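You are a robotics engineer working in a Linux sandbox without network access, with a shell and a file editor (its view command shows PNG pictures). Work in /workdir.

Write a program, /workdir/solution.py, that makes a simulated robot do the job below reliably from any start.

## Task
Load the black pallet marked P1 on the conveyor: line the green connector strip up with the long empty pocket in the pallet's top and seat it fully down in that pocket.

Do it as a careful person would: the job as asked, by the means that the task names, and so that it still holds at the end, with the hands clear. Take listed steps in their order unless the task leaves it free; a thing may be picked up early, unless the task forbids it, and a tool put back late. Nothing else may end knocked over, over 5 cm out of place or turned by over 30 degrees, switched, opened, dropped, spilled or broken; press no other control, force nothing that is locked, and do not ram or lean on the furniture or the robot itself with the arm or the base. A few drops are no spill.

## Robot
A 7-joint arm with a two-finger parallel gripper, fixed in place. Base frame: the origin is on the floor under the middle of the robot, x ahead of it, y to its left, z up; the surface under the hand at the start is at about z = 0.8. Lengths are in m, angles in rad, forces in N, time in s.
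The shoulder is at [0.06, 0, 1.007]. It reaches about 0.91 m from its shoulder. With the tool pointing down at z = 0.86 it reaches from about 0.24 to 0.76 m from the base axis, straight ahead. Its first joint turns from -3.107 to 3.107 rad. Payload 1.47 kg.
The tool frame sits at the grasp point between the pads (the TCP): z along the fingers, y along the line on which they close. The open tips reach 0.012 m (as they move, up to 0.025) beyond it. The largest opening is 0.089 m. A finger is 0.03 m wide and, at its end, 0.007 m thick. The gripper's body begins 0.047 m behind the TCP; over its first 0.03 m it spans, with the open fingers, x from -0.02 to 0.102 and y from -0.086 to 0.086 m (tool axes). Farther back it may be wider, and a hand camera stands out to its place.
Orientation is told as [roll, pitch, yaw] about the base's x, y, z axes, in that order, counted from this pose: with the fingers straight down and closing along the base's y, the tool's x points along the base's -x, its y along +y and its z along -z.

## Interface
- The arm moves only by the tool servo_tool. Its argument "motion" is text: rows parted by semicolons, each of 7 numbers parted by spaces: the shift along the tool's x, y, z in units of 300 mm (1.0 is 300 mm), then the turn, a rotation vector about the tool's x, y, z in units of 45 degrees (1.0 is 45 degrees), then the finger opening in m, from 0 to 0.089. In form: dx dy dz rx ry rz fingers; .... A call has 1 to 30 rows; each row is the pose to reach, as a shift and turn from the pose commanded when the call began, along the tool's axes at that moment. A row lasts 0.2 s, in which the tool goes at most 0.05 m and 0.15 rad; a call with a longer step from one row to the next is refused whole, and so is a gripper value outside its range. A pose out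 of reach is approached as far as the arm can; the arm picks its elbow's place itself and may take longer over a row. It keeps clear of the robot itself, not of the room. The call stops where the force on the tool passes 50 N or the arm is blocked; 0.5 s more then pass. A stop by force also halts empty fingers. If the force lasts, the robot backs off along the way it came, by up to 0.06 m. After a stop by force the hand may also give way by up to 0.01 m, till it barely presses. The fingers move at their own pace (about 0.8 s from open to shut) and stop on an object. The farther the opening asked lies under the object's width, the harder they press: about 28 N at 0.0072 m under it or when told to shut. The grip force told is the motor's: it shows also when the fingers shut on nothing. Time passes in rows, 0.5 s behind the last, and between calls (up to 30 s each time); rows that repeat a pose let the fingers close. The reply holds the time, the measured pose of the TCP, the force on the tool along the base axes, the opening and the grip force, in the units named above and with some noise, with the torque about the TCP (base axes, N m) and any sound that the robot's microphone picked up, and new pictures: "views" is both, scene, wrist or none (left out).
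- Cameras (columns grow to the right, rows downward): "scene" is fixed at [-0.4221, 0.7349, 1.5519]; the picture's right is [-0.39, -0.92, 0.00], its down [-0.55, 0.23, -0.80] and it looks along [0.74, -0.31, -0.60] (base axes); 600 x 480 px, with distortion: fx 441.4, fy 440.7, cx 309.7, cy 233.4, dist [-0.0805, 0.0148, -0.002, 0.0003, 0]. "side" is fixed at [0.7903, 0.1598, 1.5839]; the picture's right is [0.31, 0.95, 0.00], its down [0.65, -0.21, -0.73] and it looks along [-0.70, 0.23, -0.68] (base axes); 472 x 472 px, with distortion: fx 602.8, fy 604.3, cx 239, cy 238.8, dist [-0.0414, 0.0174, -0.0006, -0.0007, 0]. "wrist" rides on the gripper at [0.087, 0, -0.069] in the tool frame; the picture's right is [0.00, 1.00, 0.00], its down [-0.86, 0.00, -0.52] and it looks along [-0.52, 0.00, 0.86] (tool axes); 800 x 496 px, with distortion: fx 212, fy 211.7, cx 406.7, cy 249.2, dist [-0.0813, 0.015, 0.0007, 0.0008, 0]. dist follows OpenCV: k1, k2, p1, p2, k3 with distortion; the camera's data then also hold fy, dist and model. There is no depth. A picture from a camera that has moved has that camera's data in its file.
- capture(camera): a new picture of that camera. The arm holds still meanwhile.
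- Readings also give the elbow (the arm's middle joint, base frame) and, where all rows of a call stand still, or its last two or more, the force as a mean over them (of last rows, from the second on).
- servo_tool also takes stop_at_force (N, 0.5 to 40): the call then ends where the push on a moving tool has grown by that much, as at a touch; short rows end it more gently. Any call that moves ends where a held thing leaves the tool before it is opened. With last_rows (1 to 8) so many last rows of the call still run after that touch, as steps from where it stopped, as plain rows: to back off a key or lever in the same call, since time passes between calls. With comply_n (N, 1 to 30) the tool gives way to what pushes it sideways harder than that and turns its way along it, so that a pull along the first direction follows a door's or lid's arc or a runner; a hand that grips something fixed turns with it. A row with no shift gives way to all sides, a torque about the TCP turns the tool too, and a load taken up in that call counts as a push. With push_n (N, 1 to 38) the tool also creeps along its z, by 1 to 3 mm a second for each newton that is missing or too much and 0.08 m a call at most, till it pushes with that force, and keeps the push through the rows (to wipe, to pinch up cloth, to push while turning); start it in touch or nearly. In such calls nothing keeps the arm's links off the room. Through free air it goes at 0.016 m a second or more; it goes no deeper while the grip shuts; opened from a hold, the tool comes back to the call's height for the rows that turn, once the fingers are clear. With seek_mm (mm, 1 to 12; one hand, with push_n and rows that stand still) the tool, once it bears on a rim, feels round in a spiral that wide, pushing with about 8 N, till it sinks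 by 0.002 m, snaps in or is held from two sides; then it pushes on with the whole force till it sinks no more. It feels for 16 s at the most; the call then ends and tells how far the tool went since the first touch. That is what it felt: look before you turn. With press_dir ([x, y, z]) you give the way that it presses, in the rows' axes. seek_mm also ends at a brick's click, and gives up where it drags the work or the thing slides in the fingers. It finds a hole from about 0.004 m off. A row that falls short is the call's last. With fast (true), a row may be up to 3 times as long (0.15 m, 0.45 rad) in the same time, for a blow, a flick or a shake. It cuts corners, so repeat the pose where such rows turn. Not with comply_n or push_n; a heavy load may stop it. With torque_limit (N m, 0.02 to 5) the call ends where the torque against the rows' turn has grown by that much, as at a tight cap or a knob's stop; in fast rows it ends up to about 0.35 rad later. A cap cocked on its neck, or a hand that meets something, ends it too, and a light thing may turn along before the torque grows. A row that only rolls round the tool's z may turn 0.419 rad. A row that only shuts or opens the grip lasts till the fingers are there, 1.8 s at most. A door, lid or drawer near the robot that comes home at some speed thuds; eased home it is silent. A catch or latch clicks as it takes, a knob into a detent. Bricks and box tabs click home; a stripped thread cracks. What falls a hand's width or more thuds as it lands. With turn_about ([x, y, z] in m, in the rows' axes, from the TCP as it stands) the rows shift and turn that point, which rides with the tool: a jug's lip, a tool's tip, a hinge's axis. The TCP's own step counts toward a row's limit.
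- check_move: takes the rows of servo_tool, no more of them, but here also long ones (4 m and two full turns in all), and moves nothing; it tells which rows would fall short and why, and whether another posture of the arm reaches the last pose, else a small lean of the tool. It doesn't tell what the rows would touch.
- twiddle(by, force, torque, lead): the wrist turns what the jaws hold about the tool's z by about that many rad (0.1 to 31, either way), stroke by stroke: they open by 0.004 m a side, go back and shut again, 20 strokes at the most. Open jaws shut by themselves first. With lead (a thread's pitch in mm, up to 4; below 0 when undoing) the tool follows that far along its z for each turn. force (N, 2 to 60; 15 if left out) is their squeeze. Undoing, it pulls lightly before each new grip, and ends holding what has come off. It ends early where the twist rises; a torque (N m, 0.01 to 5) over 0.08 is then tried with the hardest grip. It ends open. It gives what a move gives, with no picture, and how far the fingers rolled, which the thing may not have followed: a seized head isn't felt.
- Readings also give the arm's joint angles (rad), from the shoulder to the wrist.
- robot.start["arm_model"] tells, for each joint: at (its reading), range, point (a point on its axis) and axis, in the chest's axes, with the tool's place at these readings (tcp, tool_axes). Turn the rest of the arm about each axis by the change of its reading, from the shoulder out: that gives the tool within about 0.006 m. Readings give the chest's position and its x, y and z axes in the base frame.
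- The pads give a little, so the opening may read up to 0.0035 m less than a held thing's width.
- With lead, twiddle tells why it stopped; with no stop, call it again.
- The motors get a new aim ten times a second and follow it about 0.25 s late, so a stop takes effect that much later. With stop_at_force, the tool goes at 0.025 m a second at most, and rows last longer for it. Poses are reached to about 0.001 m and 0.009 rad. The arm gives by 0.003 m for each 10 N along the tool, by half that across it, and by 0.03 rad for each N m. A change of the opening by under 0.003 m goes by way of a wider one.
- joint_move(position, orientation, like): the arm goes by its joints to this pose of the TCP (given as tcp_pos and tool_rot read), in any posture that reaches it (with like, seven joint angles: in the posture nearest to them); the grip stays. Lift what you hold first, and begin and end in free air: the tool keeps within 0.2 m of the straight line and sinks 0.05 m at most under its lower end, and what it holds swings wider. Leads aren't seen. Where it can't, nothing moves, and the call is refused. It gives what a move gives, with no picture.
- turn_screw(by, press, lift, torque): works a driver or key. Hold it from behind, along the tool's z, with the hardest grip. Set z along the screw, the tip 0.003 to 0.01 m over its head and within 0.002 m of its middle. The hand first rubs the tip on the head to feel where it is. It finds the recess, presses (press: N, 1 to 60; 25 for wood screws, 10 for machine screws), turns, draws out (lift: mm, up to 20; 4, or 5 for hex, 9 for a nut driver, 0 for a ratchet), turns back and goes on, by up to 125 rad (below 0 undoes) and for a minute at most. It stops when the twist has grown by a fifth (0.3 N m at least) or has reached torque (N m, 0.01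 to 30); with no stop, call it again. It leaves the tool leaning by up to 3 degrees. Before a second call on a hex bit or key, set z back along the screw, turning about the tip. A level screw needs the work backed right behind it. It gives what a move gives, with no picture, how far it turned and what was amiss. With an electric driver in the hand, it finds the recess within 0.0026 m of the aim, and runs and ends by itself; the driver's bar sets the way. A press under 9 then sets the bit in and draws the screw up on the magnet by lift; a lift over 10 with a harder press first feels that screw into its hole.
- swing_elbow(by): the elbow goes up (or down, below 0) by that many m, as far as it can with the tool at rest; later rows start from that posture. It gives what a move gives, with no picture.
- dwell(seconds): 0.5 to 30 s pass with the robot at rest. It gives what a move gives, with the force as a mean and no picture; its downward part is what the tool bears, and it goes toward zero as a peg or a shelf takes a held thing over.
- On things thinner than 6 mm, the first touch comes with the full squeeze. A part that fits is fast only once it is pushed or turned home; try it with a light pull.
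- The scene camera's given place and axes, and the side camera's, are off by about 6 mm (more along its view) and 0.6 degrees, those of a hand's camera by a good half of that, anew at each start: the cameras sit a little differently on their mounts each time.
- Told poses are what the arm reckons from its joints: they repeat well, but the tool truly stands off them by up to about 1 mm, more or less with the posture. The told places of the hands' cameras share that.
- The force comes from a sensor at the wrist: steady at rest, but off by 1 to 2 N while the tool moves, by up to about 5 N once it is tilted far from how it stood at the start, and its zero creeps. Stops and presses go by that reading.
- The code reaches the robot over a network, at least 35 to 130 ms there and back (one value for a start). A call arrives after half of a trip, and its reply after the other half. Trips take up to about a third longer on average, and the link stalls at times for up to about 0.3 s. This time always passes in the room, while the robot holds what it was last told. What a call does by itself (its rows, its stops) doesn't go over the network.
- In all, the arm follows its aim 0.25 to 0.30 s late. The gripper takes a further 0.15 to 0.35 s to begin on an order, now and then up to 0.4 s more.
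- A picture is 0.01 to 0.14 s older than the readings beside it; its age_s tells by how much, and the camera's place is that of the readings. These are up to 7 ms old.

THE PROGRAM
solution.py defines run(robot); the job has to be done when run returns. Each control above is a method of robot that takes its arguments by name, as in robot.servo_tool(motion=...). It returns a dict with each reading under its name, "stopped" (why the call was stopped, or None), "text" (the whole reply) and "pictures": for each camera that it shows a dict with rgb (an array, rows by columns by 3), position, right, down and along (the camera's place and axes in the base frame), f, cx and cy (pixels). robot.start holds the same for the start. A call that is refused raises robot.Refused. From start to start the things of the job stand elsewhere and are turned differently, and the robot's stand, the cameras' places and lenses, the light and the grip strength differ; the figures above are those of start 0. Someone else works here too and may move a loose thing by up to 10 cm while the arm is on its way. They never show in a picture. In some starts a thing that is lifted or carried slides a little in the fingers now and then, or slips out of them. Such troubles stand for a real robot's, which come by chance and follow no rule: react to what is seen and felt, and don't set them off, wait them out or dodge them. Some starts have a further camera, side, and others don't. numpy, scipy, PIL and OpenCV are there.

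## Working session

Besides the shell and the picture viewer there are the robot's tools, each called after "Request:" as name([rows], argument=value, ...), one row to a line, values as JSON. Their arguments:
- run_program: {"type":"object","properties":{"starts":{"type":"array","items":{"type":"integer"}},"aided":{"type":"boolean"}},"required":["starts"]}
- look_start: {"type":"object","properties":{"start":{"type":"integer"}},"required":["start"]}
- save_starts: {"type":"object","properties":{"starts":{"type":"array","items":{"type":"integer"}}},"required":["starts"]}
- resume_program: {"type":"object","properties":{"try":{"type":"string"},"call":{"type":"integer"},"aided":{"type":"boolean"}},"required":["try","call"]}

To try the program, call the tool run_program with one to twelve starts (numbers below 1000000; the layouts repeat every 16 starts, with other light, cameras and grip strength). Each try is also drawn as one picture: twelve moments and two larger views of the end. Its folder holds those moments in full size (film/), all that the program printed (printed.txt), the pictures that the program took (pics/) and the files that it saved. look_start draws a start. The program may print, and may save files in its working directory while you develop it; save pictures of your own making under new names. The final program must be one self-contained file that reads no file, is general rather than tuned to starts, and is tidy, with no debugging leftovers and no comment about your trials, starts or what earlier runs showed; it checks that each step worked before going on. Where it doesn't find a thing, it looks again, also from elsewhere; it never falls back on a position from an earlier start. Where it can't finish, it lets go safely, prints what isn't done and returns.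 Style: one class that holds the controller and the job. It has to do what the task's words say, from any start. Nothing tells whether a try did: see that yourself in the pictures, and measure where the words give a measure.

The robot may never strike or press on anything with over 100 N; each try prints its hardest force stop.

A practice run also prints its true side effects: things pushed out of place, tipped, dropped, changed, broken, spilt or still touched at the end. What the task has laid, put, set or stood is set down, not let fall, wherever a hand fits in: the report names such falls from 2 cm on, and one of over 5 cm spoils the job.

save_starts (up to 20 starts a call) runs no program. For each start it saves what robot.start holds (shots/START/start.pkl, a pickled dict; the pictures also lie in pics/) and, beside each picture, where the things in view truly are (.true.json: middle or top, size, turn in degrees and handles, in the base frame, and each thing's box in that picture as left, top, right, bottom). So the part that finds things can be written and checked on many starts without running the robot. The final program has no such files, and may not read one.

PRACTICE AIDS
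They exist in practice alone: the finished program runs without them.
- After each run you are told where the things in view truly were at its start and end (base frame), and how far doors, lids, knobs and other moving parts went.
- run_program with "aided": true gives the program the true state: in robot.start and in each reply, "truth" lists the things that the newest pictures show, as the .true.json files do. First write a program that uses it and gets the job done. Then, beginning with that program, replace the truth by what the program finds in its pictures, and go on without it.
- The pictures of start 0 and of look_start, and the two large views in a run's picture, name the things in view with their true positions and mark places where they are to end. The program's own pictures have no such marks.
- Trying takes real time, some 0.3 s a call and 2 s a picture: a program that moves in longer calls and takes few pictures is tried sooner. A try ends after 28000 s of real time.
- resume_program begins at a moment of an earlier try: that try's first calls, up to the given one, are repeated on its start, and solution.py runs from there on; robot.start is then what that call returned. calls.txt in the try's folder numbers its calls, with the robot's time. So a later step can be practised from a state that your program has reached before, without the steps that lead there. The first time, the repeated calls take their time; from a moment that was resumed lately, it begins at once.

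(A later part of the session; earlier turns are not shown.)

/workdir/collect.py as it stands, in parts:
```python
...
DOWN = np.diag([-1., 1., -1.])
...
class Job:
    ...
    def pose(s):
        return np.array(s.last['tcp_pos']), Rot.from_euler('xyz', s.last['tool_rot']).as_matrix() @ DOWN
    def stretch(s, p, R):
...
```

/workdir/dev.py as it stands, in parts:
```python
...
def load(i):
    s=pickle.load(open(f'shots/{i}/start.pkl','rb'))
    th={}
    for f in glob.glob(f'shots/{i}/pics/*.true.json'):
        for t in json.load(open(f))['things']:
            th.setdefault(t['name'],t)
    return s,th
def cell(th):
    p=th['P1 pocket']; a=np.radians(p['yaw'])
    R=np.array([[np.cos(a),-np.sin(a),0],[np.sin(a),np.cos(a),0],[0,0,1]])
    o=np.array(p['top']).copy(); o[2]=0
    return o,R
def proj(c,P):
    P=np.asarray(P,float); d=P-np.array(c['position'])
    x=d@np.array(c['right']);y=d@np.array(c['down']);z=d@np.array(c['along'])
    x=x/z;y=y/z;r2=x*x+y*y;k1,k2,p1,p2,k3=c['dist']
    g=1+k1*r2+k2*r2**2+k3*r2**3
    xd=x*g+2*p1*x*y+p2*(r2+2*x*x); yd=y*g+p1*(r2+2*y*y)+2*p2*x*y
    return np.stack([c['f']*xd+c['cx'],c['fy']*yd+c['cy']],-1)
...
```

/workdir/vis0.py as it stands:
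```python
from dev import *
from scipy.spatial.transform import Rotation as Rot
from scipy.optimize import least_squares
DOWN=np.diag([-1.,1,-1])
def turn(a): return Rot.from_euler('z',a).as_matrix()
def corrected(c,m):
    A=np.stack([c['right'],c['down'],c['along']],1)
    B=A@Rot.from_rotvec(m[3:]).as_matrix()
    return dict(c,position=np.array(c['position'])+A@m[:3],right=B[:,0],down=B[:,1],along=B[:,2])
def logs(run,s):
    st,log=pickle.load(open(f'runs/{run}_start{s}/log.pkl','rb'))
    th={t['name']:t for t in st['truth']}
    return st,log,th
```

View /tmp/o.png

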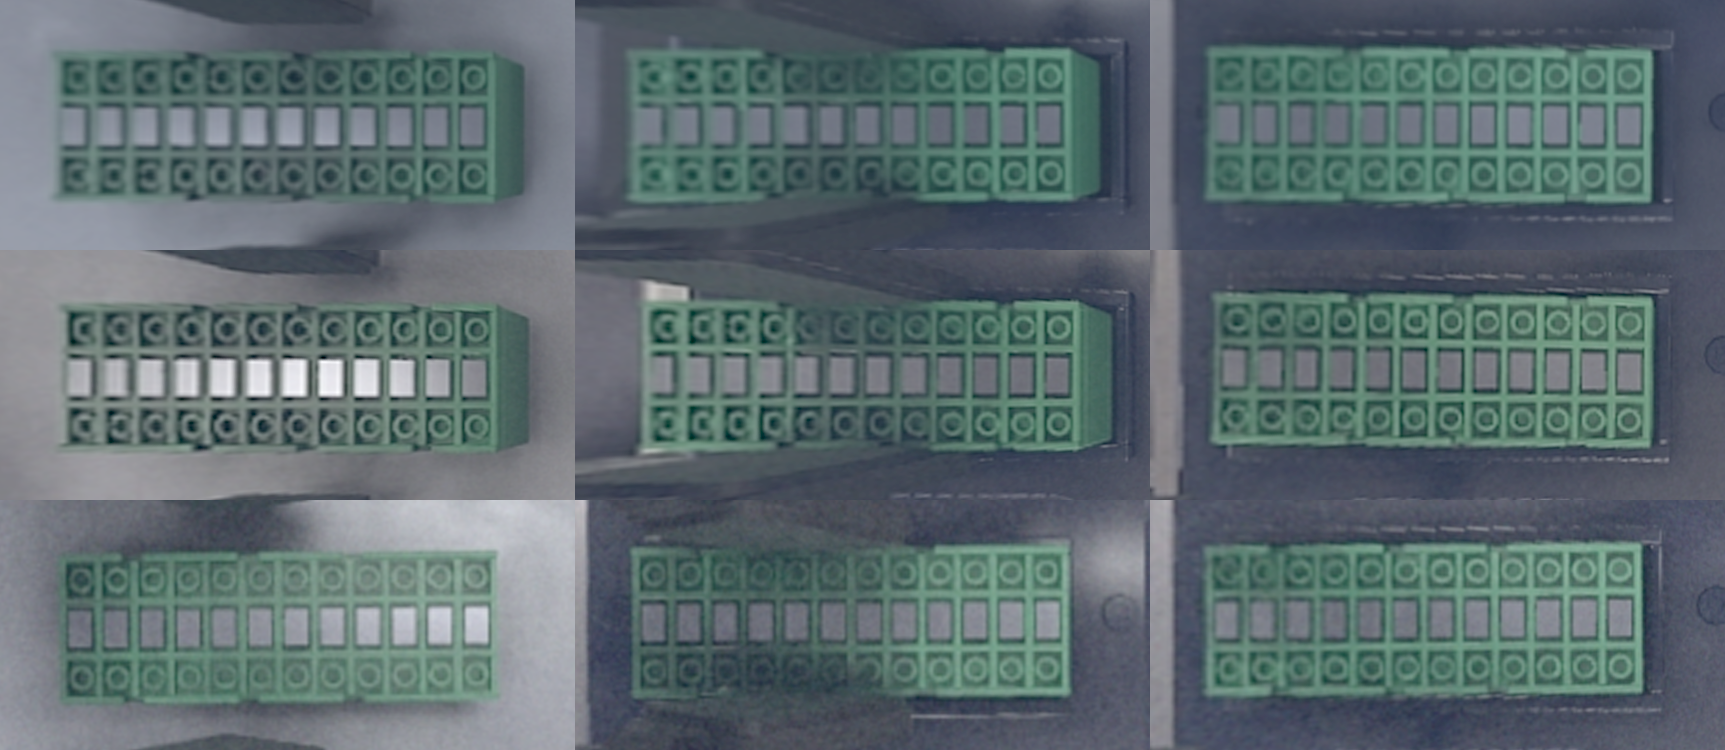

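```bash
cd /workdir; cat > vis3.py <<'E'
from vis1 import *
import os
def green(rgb):
    f=rgb.astype(np.float32);med=np.median(f.reshape(-1,3)/(f.reshape(-1,3).mean(1,keepdims=True)+1),0)
    f=f/med*med.mean()
    return f[...,1]-np.maximum(f[...,0],f[...,2]),f[...,1],f[...,1]-(f[...,0]+f[...,2])/2
if __name__=='__main__':
  from PIL import Image
  A=[]
  for i in sorted(map(int,os.listdir('shots'))):
    s,th=load(i);S=th['connector strip'];o,R=cell(th)
    for c,p in s['pictures'].items():
        d,g,_=green(p['rgb']);q=cv2.GaussianBlur(d,(0,0),1)/(cv2.GaussianBlur(g,(0,0),1)+15)
        n,lab,stt,cen=cv2.connectedComponentsWithStats((q>.11).astype(np.uint8))
        out=[]
        for k in range(1,n):
            if stt[k,4]<15: continue
            r=ray(p,cen[k])[0];t=(0.81-p['position'][2])/r[2];X=p['position']+t*r
            err=np.linalg.norm(X-S['centre'])
            out.append((err<.04,stt[k,4],q[lab==k].max().round(2),((X-o)@R)[:2].round(2),err.round(3)))
        print(i,c,'OK',[(int(a[1]),float(a[2]),float(a[4])) for a in out if a[0]],'FP',[(int(a[1]),round(float(a[2]),2),a[3].tolist()) for a in out if not a[0]])
E
python3 vis3.py | sed 's/\(0\.[0-9][0-9][0-9]\)[0-9]*/\1/g' | cut -c1-170 | awk 'NR%2==0' | head -56
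```

```text
0 wrist OK [(983, 0.230, 0.009)] FP []
1 scene OK [(213, 0.189, 0.012), (225, 0.189, 0.013)] FP []
1 side OK [(400, 0.200, 0.01)] FP []
2 wrist OK [(285, 0.200, 0.006)] FP []
3 scene OK [(159, 0.200, 0.024), (198, 0.200, 0.016)] FP []
3 side OK [(521, 0.209, 0.008)] FP []
4 wrist OK [(452, 0.239, 0.009), (498, 0.239, 0.011)] FP []
5 scene OK [(266, 0.219, 0.029), (308, 0.219, 0.012)] FP []
5 side OK [(71, 0.140, 0.014), (253, 0.180, 0.01)] FP []
6 wrist OK [(266, 0.189, 0.004)] FP [(173, 0.24, [0.96, -0.44])]
7 scene OK [(449, 0.209, 0.022)] FP []
7 side OK [(207, 0.180, 0.018), (280, 0.189, 0.007)] FP []
8 wrist OK [(399, 0.209, 0.008)] FP [(159, 0.23, [0.92, -0.41])]
9 scene OK [(201, 0.180, 0.021), (263, 0.189, 0.017)] FP []
9 side OK [(112, 0.159, 0.013), (237, 0.180, 0.009)] FP []
10 wrist OK [(688, 0.259, 0.022)] FP []
11 scene OK [(188, 0.180, 0.012), (242, 0.180, 0.009)] FP []
11 side OK [(822, 0.239, 0.005)] FP [(49, 0.17, [3.62, -1.58]), (333, 0.27, [0.91, -0.41])]
12 wrist OK [(537, 0.230, 0.006)] FP [(143, 0.21, [0.95, -0.44])]
13 scene OK [(559, 0.200, 0.012)] FP [(213, 0.19, [0.89, -0.42])]
13 side OK [(146, 0.180, 0.01), (352, 0.200, 0.014)] FP []
14 wrist OK [(384, 0.209, 0.009)] FP [(150, 0.23, [0.94, -0.44])]
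15 scene OK [(788, 0.25, 0.016)] FP []
15 side OK [(266, 0.219, 0.004)] FP []
16 wrist OK [(550, 0.230, 0.006)] FP []
17 scene OK [(666, 0.219, 0.006)] FP [(373, 0.2, [0.99, -0.44])]
17 side OK [(372, 0.200, 0.007)] FP []
18 wrist OK [(173, 0.189, 0.005)] FP []
19 scene OK [(516, 0.200, 0.007)] FP []
19 side OK [(594, 0.219, 0.005)] FP [(62, 0.15, [0.92, -0.46]), (41, 0.17, [0.95, -0.43])]
20 wrist OK [(321, 0.200, 0.005)] FP []
21 scene OK [(334, 0.189, 0.014)] FP []
21 side OK [(248, 0.200, 0.016), (287, 0.209, 0.004)] FP []
22 wrist OK [(467, 0.209, 0.011)] FP [(90, 0.21, [0.92, -0.43])]
23 scene OK [(459, 0.200, 0.004)] FP []
23 side OK [(401, 0.230, 0.007)] FP []
24 wrist OK [(279, 0.200, 0.007)] FP []
25 scene OK [(268, 0.200, 0.01), (283, 0.209, 0.026)] FP []
25 side OK [(492, 0.209, 0.006)] FP []
26 wrist OK [] FP [(16, 0.16, [0.87, -0.42])]
27 scene OK [(527, 0.219, 0.013)] FP []
27 side OK [(436, 0.200, 0.008)] FP []
28 wrist OK [(937, 0.209, 0.013)] FP []
29 scene OK [(820, 0.25, 0.008)] FP [(423, 0.26, [0.94, -0.41])]
29 side OK [(685, 0.239, 0.004)] FP []
30 wrist OK [(479, 0.219, 0.004)] FP []
31 scene OK [(353, 0.200, 0.018), (363, 0.209, 0.004)] FP []
31 side OK [(126, 0.159, 0.015), (253, 0.200, 0.007)] FP [(315, 0.19, [0.94, -0.41])]
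1000 wrist OK [(810, 0.219, 0.006)] FP [(220, 0.24, [0.93, -0.41])]
2001 scene OK [(183, 0.209, 0.016), (282, 0.209, 0.005)] FP []
2001 side OK [(327, 0.189, 0.01)] FP [(32, 0.13, [0.9, -0.41])]
30002 wrist OK [(74, 0.189, 0.026)] FP [(167, 0.21, [0.96, -0.42])]
400003 scene OK [(242, 0.180, 0.023), (231, 0.180, 0.015)] FP []
400003 side OK [(497, 0.230, 0.006)] FP [(162, 0.25, [0.92, -0.44])]
```

```bash
cd /workdir; cat > vis4.py <<'E'
from vis3 import *
from scipy.ndimage import map_coordinates
import itertools
HALF=np.array([.044,.015,.0075])
SIGNS=np.array(list(itertools.product((-1,1),repeat=3)))
def outline(eye,p,R):
    e=(eye-p)@R;P=[];Tn=[]
    for k in range(3):
        i,j=[a for a in range(3) if a!=k]
        for si,sj in itertools.product((-1,1),repeat=2):
            if (si*e[i]>HALF[i])!=(sj*e[j]>HALF[j]):
                t=np.arange(-HALF[k]+.0025,HALF[k]-.002,.002 if k==0 else .001)
                q=np.zeros((len(t),3));q[:,k]=t;q[:,i]=si*HALF[i];q[:,j]=sj*HALF[j]
                P.append(q);Tn.append(np.tile(np.eye(3)[k],(len(t),1)))
    return np.concatenate(P),np.concatenate(Tn)
def edges(c,chroma,p,R,w):
    P,T=outline(c['position'],p,R)
    a=proj(c,p+P@R.T);t=proj(c,p+(P+1e-4*T)@R.T)-a
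    n=t[:,::-1]*[1,-1]/np.linalg.norm(t,axis=1,keepdims=True)
    n*=np.sign(((a-proj(c,p))*n).sum(1))[:,None]
    s=np.arange(-w,w+.01,.25);q=a[:,None]+s[None,:,None]*n[:,None]
    f=lambda d:map_coordinates(chroma,[q[...,1]+d*n[:,1:],q[...,0]+d*n[:,:1]],order=1,mode='nearest')
    g=f(-.75)-f(.75);k=g.argmax(1);top=g.max(1)
    wt=np.maximum(g-.6*top[:,None],0)*(abs(s[None]-s[k][:,None])<1.6)
    d=(wt*s).sum(1)/(wt.sum(1)+1e-9)
    ok=(k>0)&(k<len(s)-1)&(top>.25*np.percentile(top,75))
    return P[ok],(a+d[:,None]*n)[ok],n[ok],ok.mean()
def fit(cams,p0,R0,sig,ws=(6,3,2),bias=.15):
    ch=[cv2.GaussianBlur(green(c['rgb'])[2],(0,0),.7) for c in cams]
    x=np.zeros(7);sig=np.r_[sig,bias]
    pose=lambda x:(p0+R0@x[:3],R0@Rot.from_rotvec(x[3:6]).as_matrix())
    for w in ws:
        E=[edges(c,h,*pose(x),w) for c,h in zip(cams,ch)]
        def res(x):
            p,R=pose(x)
            return np.concatenate([((proj(c,p+P@R.T)-q)*n).sum(1)+x[6] for c,(P,q,n,_) in zip(cams,E)])
        def rr(y):
            r=res(y*sig);return np.r_[r/np.sqrt(1+abs(r)/(w/6))/1.0,y]
        x=least_squares(rr,x/sig).x*sig
    return *pose(x),x,np.median(abs(res(x))),np.mean([e[3] for e in E])
if __name__=='__main__':
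  cal=pickle.load(open('cal004.pkl','rb'))
  for s in (0,1,2,10,13):
    st,log,th=logs('004',s);pal,m=cal[s]
    for n,c,r,l in log:
        if c!='wrist' or n[0]=='p' or n in('s0','lost','s1'): continue
        S=[t for t in r['truth'] if t['name']=='connector strip'][0];cen=np.array(S['centre'])
        cam=corrected(r['pictures'][c],m);a=np.radians(S['yaw'])
        if (cam['position']-cen)@turn(a)[:,0]<0:a+=np.pi
        p,R,x,e,f=fit([cam],cen,turn(a),[.005,.005,.005,.1,.1,.1],bias=.3)
        tp=np.array(l['tcp_pos']);tR=Rot.from_euler('xyz',l['tool_rot']).as_matrix()@DOWN
        print(s,n,(x[:3]*1000).round(1),np.degrees(x[3:6]).round(1),x[6].round(2),e.round(2),f.round(2),'| hand',((p-tp)@tR*1000).round(1),'| pocket',((p-pal[:3])@turn(pal[3])*1000).round(1) if n[0]=='r' or n=='h4' else '')
E
python3 vis4.py
```

```text
0 s2 [-0.2 -0.5  0.9] [ 0.1 -0.7 -0.1] 0.14 0.17 1.0 | hand [-0.8  1.  46.4] | pocket 
0 s3 [-0.4 -0.2  0.5] [ 0.4 -0.4 -0.1] 0.13 0.18 0.98 | hand [ 0.4 -0.8 21.8] | pocket 
0 h0 [-1.1 -0.4 -0.1] [ 0.1 -0.2 -0.2] 0.12 0.18 0.89 | hand [ 0.4  0.7 21.8] | pocket 
0 h1 [ 0.2 -0.1  0. ] [ 0.6 -0.5 -0. ] 0.09 0.13 0.91 | hand [ 1.4  0.  21.5] | pocket 
0 h2 [0.3 0.  0.9] [ 0.  -0.5  0.5] 0.1 0.17 0.92 | hand [ 1.5  0.1 21.9] | pocket 
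0 h3 [-0.1 -0.   0.4] [ 0.2 -0.3  0.2] 0.09 0.19 0.94 | hand [ 1.3 -0.2 22.6] | pocket 
0 h4 [ 0.4 -0.1  1.1] [-0.4 -0.9  0.2] 0.05 0.15 0.95 | hand [ 1.6 -0.2 22.6] | pocket [-1.1 -0.3  7. ]
0 r0 [0.2 0.1 1. ] [-0.1 -0.9 -0.3] 0.16 0.16 1.0 | hand [ 1.4 -0.3 22.7] | pocket [-1.3 -0.2  6.9]
0 r1 [1.1 0.1 1.5] [-0.1 -0.7 -0.3] 0.28 0.13 1.0 | hand [42.1 -0.9 50.7] | pocket [-0.4 -0.2  7.5]
0 r2 [0.9 0.4 1. ] [ 0.1  0.2 -0.1] 0.0 0.13 0.98 | hand [46.5  4.  53.1] | pocket [-0.6  0.2  7. ]
1 s2 [-1.  -1.8 -2.4] [-1.4  2.2 -0.7] -0.1 0.26 0.97 | hand [-1.  -0.3 52.2] | pocket 
1 s3 [-1.3 -1.7 -2.3] [-0.5  1.7 -0.6] -0.06 0.21 0.96 | hand [-1.   0.3 26.7] | pocket 
1 h0 [-1.2 -0.9 -1.2] [-0.9  1.1 -0.3] -0.02 0.26 0.91 | hand [-0.9  0.1 24.2] | pocket 
1 h1 [-1.2  0.3 -1.1] [11.2  0.3  0.4] 0.04 0.26 0.94 | hand [-1.  -1.2 24.3] | pocket 
1 h2 [-1.1  0.3 -0.7] [10.6 -0.3 -0. ] 0.05 0.27 0.95 | hand [-0.8 -0.8 25.1] | pocket 
1 h3 [-1.4  0.4 -0. ] [11.   0.3  0.3] 0.06 0.24 0.95 | hand [-0.8 -1.1 24.2] | pocket 
1 h4 [-0.8  0.5 -0. ] [11.3  0.2 -0.2] 0.05 0.2 0.95 | hand [-0.7 -1.1 24.4] | pocket [-0.6  0.   9.4]
1 r0 [-0.6  0.4  0.7] [-0.2 -0.9 -0.4] 0.13 0.16 1.0 | hand [-0.5 -1.  26.6] | pocket [-0.3 -0.1  7.1]
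1 r1 [-0.8  0.3  0.9] [-0.1 -1.1 -0.3] 0.23 0.16 1.0 | hand [39.4 -0.6 51.4] | pocket [-0.6 -0.1  7.4]
1 r2 [-0.2  0.7  0.3] [-0.2  0.2 -0.1] 0.02 0.13 0.98 | hand [45.1  2.8 53.5] | pocket [0.  0.2 6.7]
2 s2 [ 5.1 -2.3  0.3] [ 0.6 -1.1  0.5] 0.16 0.24 0.75 | hand [-55.  -20.4  33.2] | pocket 
2 s2 [-0.6 -0.1 -0.8] [ 0.  -0.3  0. ] 0.13 0.2 0.99 | hand [-0.7  1.3 48.1] | pocket 
2 s3 [-0.9 -0.4 -0.8] [0.6 0.  0. ] 0.15 0.2 0.99 | hand [ 0.  -0.7 23.1] | pocket 
2 h0 [ 0.2 -0.4 -2.1] [ 0.2  0.1 -0.5] 0.13 0.18 0.87 | hand [ 0.3  0.5 23.7] | pocket 
2 h1 [ 0.3  0.6 -1.4] [-0.5 -0.1 -0.2] 0.06 0.14 0.91 | hand [ 0.7  0.4 23.4] | pocket 
2 h2 [ 0.6  0.3 -1.3] [ 0.3 -0.1 -0.6] 0.09 0.17 0.9 | hand [ 0.6 -0.2 23.8] | pocket 
2 h3 [ 0.8 -0.1 -0.8] [-0.1 -0.  -0.1] 0.08 0.15 0.92 | hand [ 0.6 -0.  23.7] | pocket 
2 h4 [ 0.3  0.5 -0.8] [-0.3 -0.9 -0.6] 0.03 0.21 0.93 | hand [ 0.1  0.  22.9] | pocket [-0.5 -0.6  7.3]
2 r0 [0.3 0.5 0.2] [-0.7 -0.8 -0.6] 0.09 0.2 0.99 | hand [ 0.1  0.  22.8] | pocket [-0.5 -0.6  7.3]
2 r1 [ 0.8  1.  -0.4] [-0.5 -0.4 -0.5] 0.2 0.15 1.0 | hand [41.1  0.7 53.9] | pocket [-0.  -0.1  6.7]
2 r2 [ 0.6  0.6 -0.7] [-0.   0.4 -0.5] 0.01 0.09 0.98 | hand [46.3  2.8 53.2] | pocket [-0.2 -0.5  6.4]
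10 s2 [ 1.2 -0.4  0.1] [-0.1  0.4  0.5] 0.05 0.18 1.0 | hand [-3.1 -0.7 55.3] | pocket 
10 s3 [ 0.5 -0.3  0. ] [ 0.4 -0.5  0.5] 0.14 0.15 0.99 | hand [-2.2  1.4 27.9] | pocket 
10 h0 [ 1.4 -0.3 -0.8] [ 0.4 -0.9 -0. ] -0.07 0.12 0.85 | hand [-1.9  0.4 27.5] | pocket 
10 h1 [0.4 0.6 0.1] [-0.4 -1.1  0.5] 0.09 0.12 0.78 | hand [-2.2  0.  27.6] | pocket 
10 h2 [1.  0.9 0. ] [-0.3 -1.2  0. ] 0.08 0.13 0.76 | hand [-2.2 -0.5 27.1] | pocket 
10 h3 [-0.2  0.7 -0.2] [-0.5 -1.1  0.5] 0.07 0.13 0.75 | hand [-2.3 -0.3 27.3] | pocket 
10 h4 [-0.4  0.6  0.2] [ 0.1 -1.4  0.5] 0.04 0.14 0.78 | hand [-2.4 -0.6 27.3] | pocket [-0.4 -0.2 10.1]
10 r0 [-0.4  0.7  0.2] [-0.5 -1.3  0.2] 0.17 0.12 0.92 | hand [-4.2 -0.7 29.7] | pocket [-0.4 -0.1  7.1]
10 r1 [-0.8  1.2 -0.3] [-0.  -0.6  0.4] 0.18 0.11 1.0 | hand [39.2 -0.6 52.9] | pocket [-0.8  0.4  6.6]
10 r2 [-0.6  1.2 -0.6] [0.5 1.  0.7] -0.0 0.17 0.99 | hand [40.2  0.9 53.9] | pocket [-0.5  0.4  6.3]
13 s2 [-0.4 -0.9 -0.1] [-0.1 -0.1  0.7] 0.12 0.25 1.0 | hand [-1.   1.  48.5] | pocket 
13 s3 [-0.  -0.7 -0.3] [ 0.9 -0.   0.7] 0.11 0.22 0.99 | hand [ 0.7 -0.2 24.1] | pocket 
13 h0 [-1.3 -0.3 -1.5] [ 0.3 -0.6 -0.2] 0.12 0.29 0.91 | hand [-0.1  0.8 25.3] | pocket 
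13 h1 [ 1.2 -0.4  0.3] [ 1.6  3.1 -2.1] -0.0 0.57 0.66 | hand [  14.5 -103.3  231.7] | pocket 
```

```bash
cd /workdir; ls; cat dev.py; cat collect.py
```

```text
base_explore.py
cal004.pkl
collect.py
dev.py
pics
runs
shots
solution.py
start0
tools_list.py
vis0.py
vis1.py
vis2.py
vis3.py
vis4.py
import pickle,json,glob,numpy as np,cv2
def load(i):
    s=pickle.load(open(f'shots/{i}/start.pkl','rb'))
    th={}
    for f in glob.glob(f'shots/{i}/pics/*.true.json'):
        for t in json.load(open(f))['things']:
            th.setdefault(t['name'],t)
    return s,th
def cell(th):
    p=th['P1 pocket']; a=np.radians(p['yaw'])
    R=np.array([[np.cos(a),-np.sin(a),0],[np.sin(a),np.cos(a),0],[0,0,1]])
    o=np.array(p['top']).copy(); o[2]=0
    return o,R
def proj(c,P):
    P=np.asarray(P,float); d=P-np.array(c['position'])
    x=d@np.array(c['right']);y=d@np.array(c['down']);z=d@np.array(c['along'])
    x=x/z;y=y/z;r2=x*x+y*y;k1,k2,p1,p2,k3=c['dist']
    g=1+k1*r2+k2*r2**2+k3*r2**3
    xd=x*g+2*p1*x*y+p2*(r2+2*x*x); yd=y*g+p1*(r2+2*y*y)+2*p2*x*y
    return np.stack([c['f']*xd+c['cx'],c['fy']*yd+c['cy']],-1)
def ray(c,px):
    K=np.array([[c['f'],0,c['cx']],[0,c['fy'],c['cy']],[0,0,1]])
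    n=cv2.undistortPointsIter(np.array(px,float).reshape(-1,1,2),K,np.array(c['dist'],float),None,None,(3,50,1e-9)).reshape(-1,2)
    d=n[:,:1]*np.array(c['right'])+n[:,1:]*np.array(c['down'])+np.array(c['along'])
    return d/np.linalg.norm(d,axis=1,keepdims=True)
def ortho(c,o,R,z,ur,vr,res):
    u=np.arange(ur[0],ur[1],res);v=np.arange(vr[1],vr[0],-res)
    U,V=np.meshgrid(u,v)
    P=o+U[...,None]*R[:,0]+V[...,None]*R[:,1]; P[...,2]=z
    m=proj(c,P).astype(np.float32)
    return cv2.remap(np.ascontiguousarray(c['rgb']),m[...,0],m[...,1],cv2.INTER_CUBIC)
def tri(obs):
    A=np.zeros((3,3));b=np.zeros(3);L=[]
    for i,c,px in obs:
        s,th=load(i);o,R=cell(th);cam=s['pictures'][c]
        d=ray(cam,px)[0]@R;p=(np.array(cam['position'])-o)@R
        M=np.eye(3)-np.outer(d,d);A+=M;b+=M@p;L.append((M,p))
    X=np.linalg.solve(A,b)
    return X.round(3),[round(float(np.linalg.norm(M@(X-p))),3) for M,p in L]
import pickle, itertools
import numpy as np
from scipy.spatial.transform import Rotation as Rot

DOWN = np.diag([-1., 1., -1.])
SHOULDER = np.array([.06, 0, 1.007])
CELL = np.array([
    [.100, 1.5, .09, 1.5, .8, 2.2],
    [.078, .12, .06, .13, .8, 1.3],
    [.05, .12, .08, .17, 1.3, 1.7],
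    [.082, .3, -.065, .1, 1.14, 1.31],
    [-.275, 1.5, -.085, .09, .8, .95],
    [-.25, -.2, -.05, .065, .8, .99],
    [-.24, 1.5, -.2, -.085, .8, .95],
    [-.2, -.08, -.41, -.23, .8, 1.1],
    [-.125, -.08, -.35, -.3, .8, 1.23]])

def wrap(a): return (a + np.pi) % (2 * np.pi) - np.pi
def turn(a): return Rot.from_euler('z', a).as_matrix()
def ori(h, pitch=0., roll=0.):
    return turn(h + np.pi) @ DOWN @ Rot.from_euler('YX', [pitch, roll]).as_matrix()
def heading(R):
    return np.arctan2(R[1, 0] - R[0, 1] * -1, R[0, 0] - R[1, 1])

def hand_points(w):
    tip = .012 + .0125 * np.sqrt(max(0, 1 - (w / .089) ** 2.6))
    kn = .054 + .37 * w
    pts = []
    for s in (-1, 1):
        for x in (-.015, .015):
            pts += [(x, s * (w / 2 + .007), tip), (x, s * (w / 2 + .015), tip - .015), (x, s * (w / 2 + .018), -.02)]
        for x in (-.008, .008):
            pts += [(x, s * kn, -.042), (x, s * kn, -.065)]
        pts += [(x, s * .052, z) for x in (-.02, .02) for z in (-.047, -.1)]
        pts += [(-.058, s * .017, z) for z in (-.072, -.12)]
        pts += [(x, s * .015, z) for x, z in ((.072, -.075), (.098, -.06), (.112, -.083), (.085, -.1))]
        pts += [(x, s * .06, -.17) for x in (-.012, .012)]
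    for z in (-.12, -.2, -.29):
        pts += [(.043 * np.cos(a), .043 * np.sin(a), z) for a in np.arange(8) * np.pi / 4]
    return np.array(pts)

class Job:
    def __init__(s, robot):
        s.r = robot; s.last = robot.start; s.open = .089; s.log = []
        s.cmd = None
    def pose(s):
        return np.array(s.last['tcp_pos']), Rot.from_euler('xyz', s.last['tool_rot']).as_matrix() @ DOWN
    def stretch(s, p, R):
        d = p - .247 * R[:, 2] - SHOULDER
        ax = d @ R[:, 2]
        return np.hypot(ax, np.linalg.norm(d - ax * R[:, 2]) - .076)
    def clearance(s, p, R, w):
        P = (p + hand_points(w) @ R.T - s.o) @ turn(s.a)
        gap = np.maximum(CELL[None, :, 0::2] - P[:, None], P[:, None] - CELL[None, :, 1::2])
        return (np.linalg.norm(np.maximum(gap, 0), axis=2) + np.minimum(gap.max(2), 0)).min()
    def line(s, A, B, step=.04, j7=None):
        (p0, Ra), (p, Rb) = A, B
        h0, h = heading(Ra), heading(Rb)
        az0 = np.arctan2(p0[1], p0[0] - .06); az1 = np.arctan2(p[1], p[0] - .06)
        q0 = wrap(az0 - h0) if j7 is None else j7 + wrap(az0 - h0 - j7)
        dh = wrap(az1 - az0) - (wrap(az1 - h) - q0)
        t0 = Rot.from_matrix(ori(h0).T @ Ra).as_rotvec(); t1 = Rot.from_matrix(ori(h).T @ Rb).as_rotvec()
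        n = int(max(np.linalg.norm(p - p0) / step, (abs(dh) + np.linalg.norm(t1 - t0)) / .13, 1) + .999)
        return [(p0 + (p - p0) * k / n, ori(h0 + dh * k / n) @ Rot.from_rotvec(t0 + (t1 - t0) * k / n).as_matrix()) for k in range(1, n + 1)]
    def go(s, *keys, w=None, step=.04, **kw):
        if w is not None: s.open = w
        ref = s.pose(); poses = []; A = ref
        for i, B in enumerate(keys):
            poses += s.line(A, B, step, s.last['joint angles'][6] if i == 0 else None); A = B
        cl = min(s.clearance(*x, s.open) for x in poses); st = max(s.stretch(*x) for x in poses)
        while poses:
            ch, poses = poses[:20], poses[20:]
            rows = [' '.join('%.5f' % v for v in [*(ref[1].T @ (a - ref[0]) / .3), *(Rot.from_matrix(ref[1].T @ b).as_rotvec() / (np.pi / 4)), s.open]) for a, b in ch]
            s.last = s.r.servo_tool(motion=';'.join(rows), views='none', **kw)
            ref = ch[-1]
            if s.last['stopped']: print('STOP', s.last['stopped']); break
        pp, RR = s.pose()
        print('go', ((A[0] - s.o) @ turn(s.a)).round(4), 'err', ((pp - A[0]) * 1000).round(1), Rot.from_matrix(RR.T @ A[1]).as_rotvec().round(3), 'cl %.3f st %.3f' % (cl, st), 'j', s.last['joint angles'], 'F', s.last['force'], 'w', s.last['width'], s.last['grip_force'], 't', s.last['time_s'], 'elb', ((np.array(s.last['elbow']) - s.o) @ turn(s.a)).round(2))
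    def grip(s, w):
        s.open = w
        s.last = s.r.servo_tool(motion=';'.join(['0 0 0 0 0 0 %.4f' % w] * 2), views='none')
        print('grip', w, s.last['width'], s.last['grip_force'], s.last['force'], s.last['time_s'])
    def snap(s, name, cams=('wrist',)):
        for c in cams:
            r = s.r.capture(camera=c)
            s.log.append((name, c, r, s.last))
            for t in r['truth']: s.T[t['name']] = t
        t = s.T['connector strip']; p, R = s.pose()
        print('  snap', name, t['centre'], t['yaw'], t['tilt'], t['foot_top_z'], 'in hand', ((t['centre'] - p) @ R).round(4))
    def C(s, u, v, z, h=0, pitch=0, roll=0):
        return s.o + turn(s.a) @ [u, v, z], ori(s.a + h, pitch, roll)
    def plan_grasp(s, c, yaw):
        opts = []
        for flip, pitch, roll, off in itertools.product((0, np.pi), np.radians(np.arange(-40, 41, 5)), np.radians([0, -5, 5, -10, 10, -15, 15]), (0, -.01, .01)):
            h = yaw + flip
            q = abs(wrap(np.arctan2(c[1], c[0] - .06) - h))
            cost = abs(pitch) + 3 * abs(roll) + 20 * abs(off) + .05 * q + 5 * max(0, q - 2.4)
            opts.append((cost, h, pitch, roll, off))
        for cost, h, pitch, roll, off in sorted(opts):
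            R = ori(h, pitch, roll)
            tip = np.array([c[0], c[1], .8 + .006 + .012 * abs(np.sin(pitch))]) + off * turn(h)[:, 0]
            p = tip - .0235 * R[:, 2]
            if s.stretch(p, R) > .63: continue
            if min(s.clearance(p - k * R[:, 2], R, .048) for k in (0, .03, .06)) < .008: continue
            if (p + hand_points(.048)[18:] @ R.T)[:, 2].min() < .801: continue
            print('grasp', np.degrees([wrap(h - s.a), pitch, roll]).round(), off)
            return p, R
    def run(s):
        s.T = {t['name']: t for t in s.r.start['truth']}
        s.a = np.radians(s.T['P1 pocket']['yaw']); s.o = np.array(s.T['P1 pocket']['top']); s.o[2] = 0
        C = s.C
        s.go(C(-.22, .05, 1.2), C(-.07, 0, 1.1)); s.snap('p0')
        s.go(C(-.04, 0, 1.03)); s.snap('p1')
        s.go(C(-.03, -.035, 1.03, .8)); s.snap('p2')
        s.go(C(-.03, .035, 1.03, -.8)); s.snap('p3')
        s.go(C(-.03, 0, 1.02, 0, .45)); s.snap('p4')
        s.go(C(-.07, 0, 1.05), C(-.12, .22, 1.05), w=.048); s.snap('s0')
        for attempt in range(3):
            for k in range(3):
                S = s.T['connector strip']; c = np.array(S['centre'])
                p, R = s.plan_grasp(c, np.radians(S['yaw']))
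                pre = p - .06 * R[:, 2]
                u, v, _ = (pre - s.o) @ turn(s.a)
                via = C(np.clip(u, -.2, -.1), np.clip(v, .24, .45), 1.0 if v < .25 else .93)[0]
                up = pre + [0, 0, .1 if v < .25 else .03]
                s.go((via, R), (up, R), (pre, R), w=.048); s.snap('s1')
                if np.linalg.norm(s.T['connector strip']['centre'] - c) > .003: continue
                s.go((p - .025 * R[:, 2], R)); s.snap('s2')
                if np.linalg.norm(s.T['connector strip']['centre'] - c) < .003: break
                s.go((pre, R), (up, R))
            s.go((p, R), step=.005, stop_at_force=6); s.snap('s3', ('wrist', 'scene'))
            s.grip(0)
            s.go((p + [0, 0, .015], R), (pre, R), step=.02); s.snap('h0')
            pitch = np.arcsin(np.clip(-R[2, 0], -1, 1)) * -1
            pitch = Rot.from_matrix(ori(heading(R)).T @ R).as_rotvec()[1]
            keys = [(up, R)] if v < .25 else []
            s.go(*keys, C(-.08, .22, .99 if v < .25 else .9, 0, pitch), C(-.06, .2, 1.04, 0, pitch), C(-.05, 0, 1.04, 0, pitch))
            s.snap('h1')
            if s.last['width'] > .02: break
            print('LOST')
            s.go(C(-.12, .22, 1.05), w=.048); s.snap('lost', ('wrist', 'scene', 'side'))
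        else: return
        for z, name in ((.9995, 'h2'), (.992, 'h3')):
            p, R = s.pose(); d = np.array(s.T['connector strip']['centre']) - p
            s.go((s.o + [0, 0, z] - d, ori(s.a, pitch)), step=.02); s.snap(name)
        p, R = s.pose(); d = np.array(s.T['connector strip']['centre']) - p
        s.go((s.o + [0, 0, .992] - d, ori(s.a, pitch)))
        s.go((s.o + [0, 0, .975] - d, ori(s.a, pitch)), step=.001, stop_at_force=4); s.snap('h4')
        s.grip(.042); p, R = s.pose(); s.snap('r0')
        s.go((p - .03 * R[:, 2], R), C(-.04, 0, 1.04)); s.snap('r1')
        s.go(C(-.03, .035, 1.04, -.8)); s.snap('r2')
        s.go(C(-.15, 0, 1.1))

def run(robot):
    j = Job(robot)
    try: j.run()
    finally: pickle.dump((robot.start, j.log), open('log.pkl', 'wb'))
```

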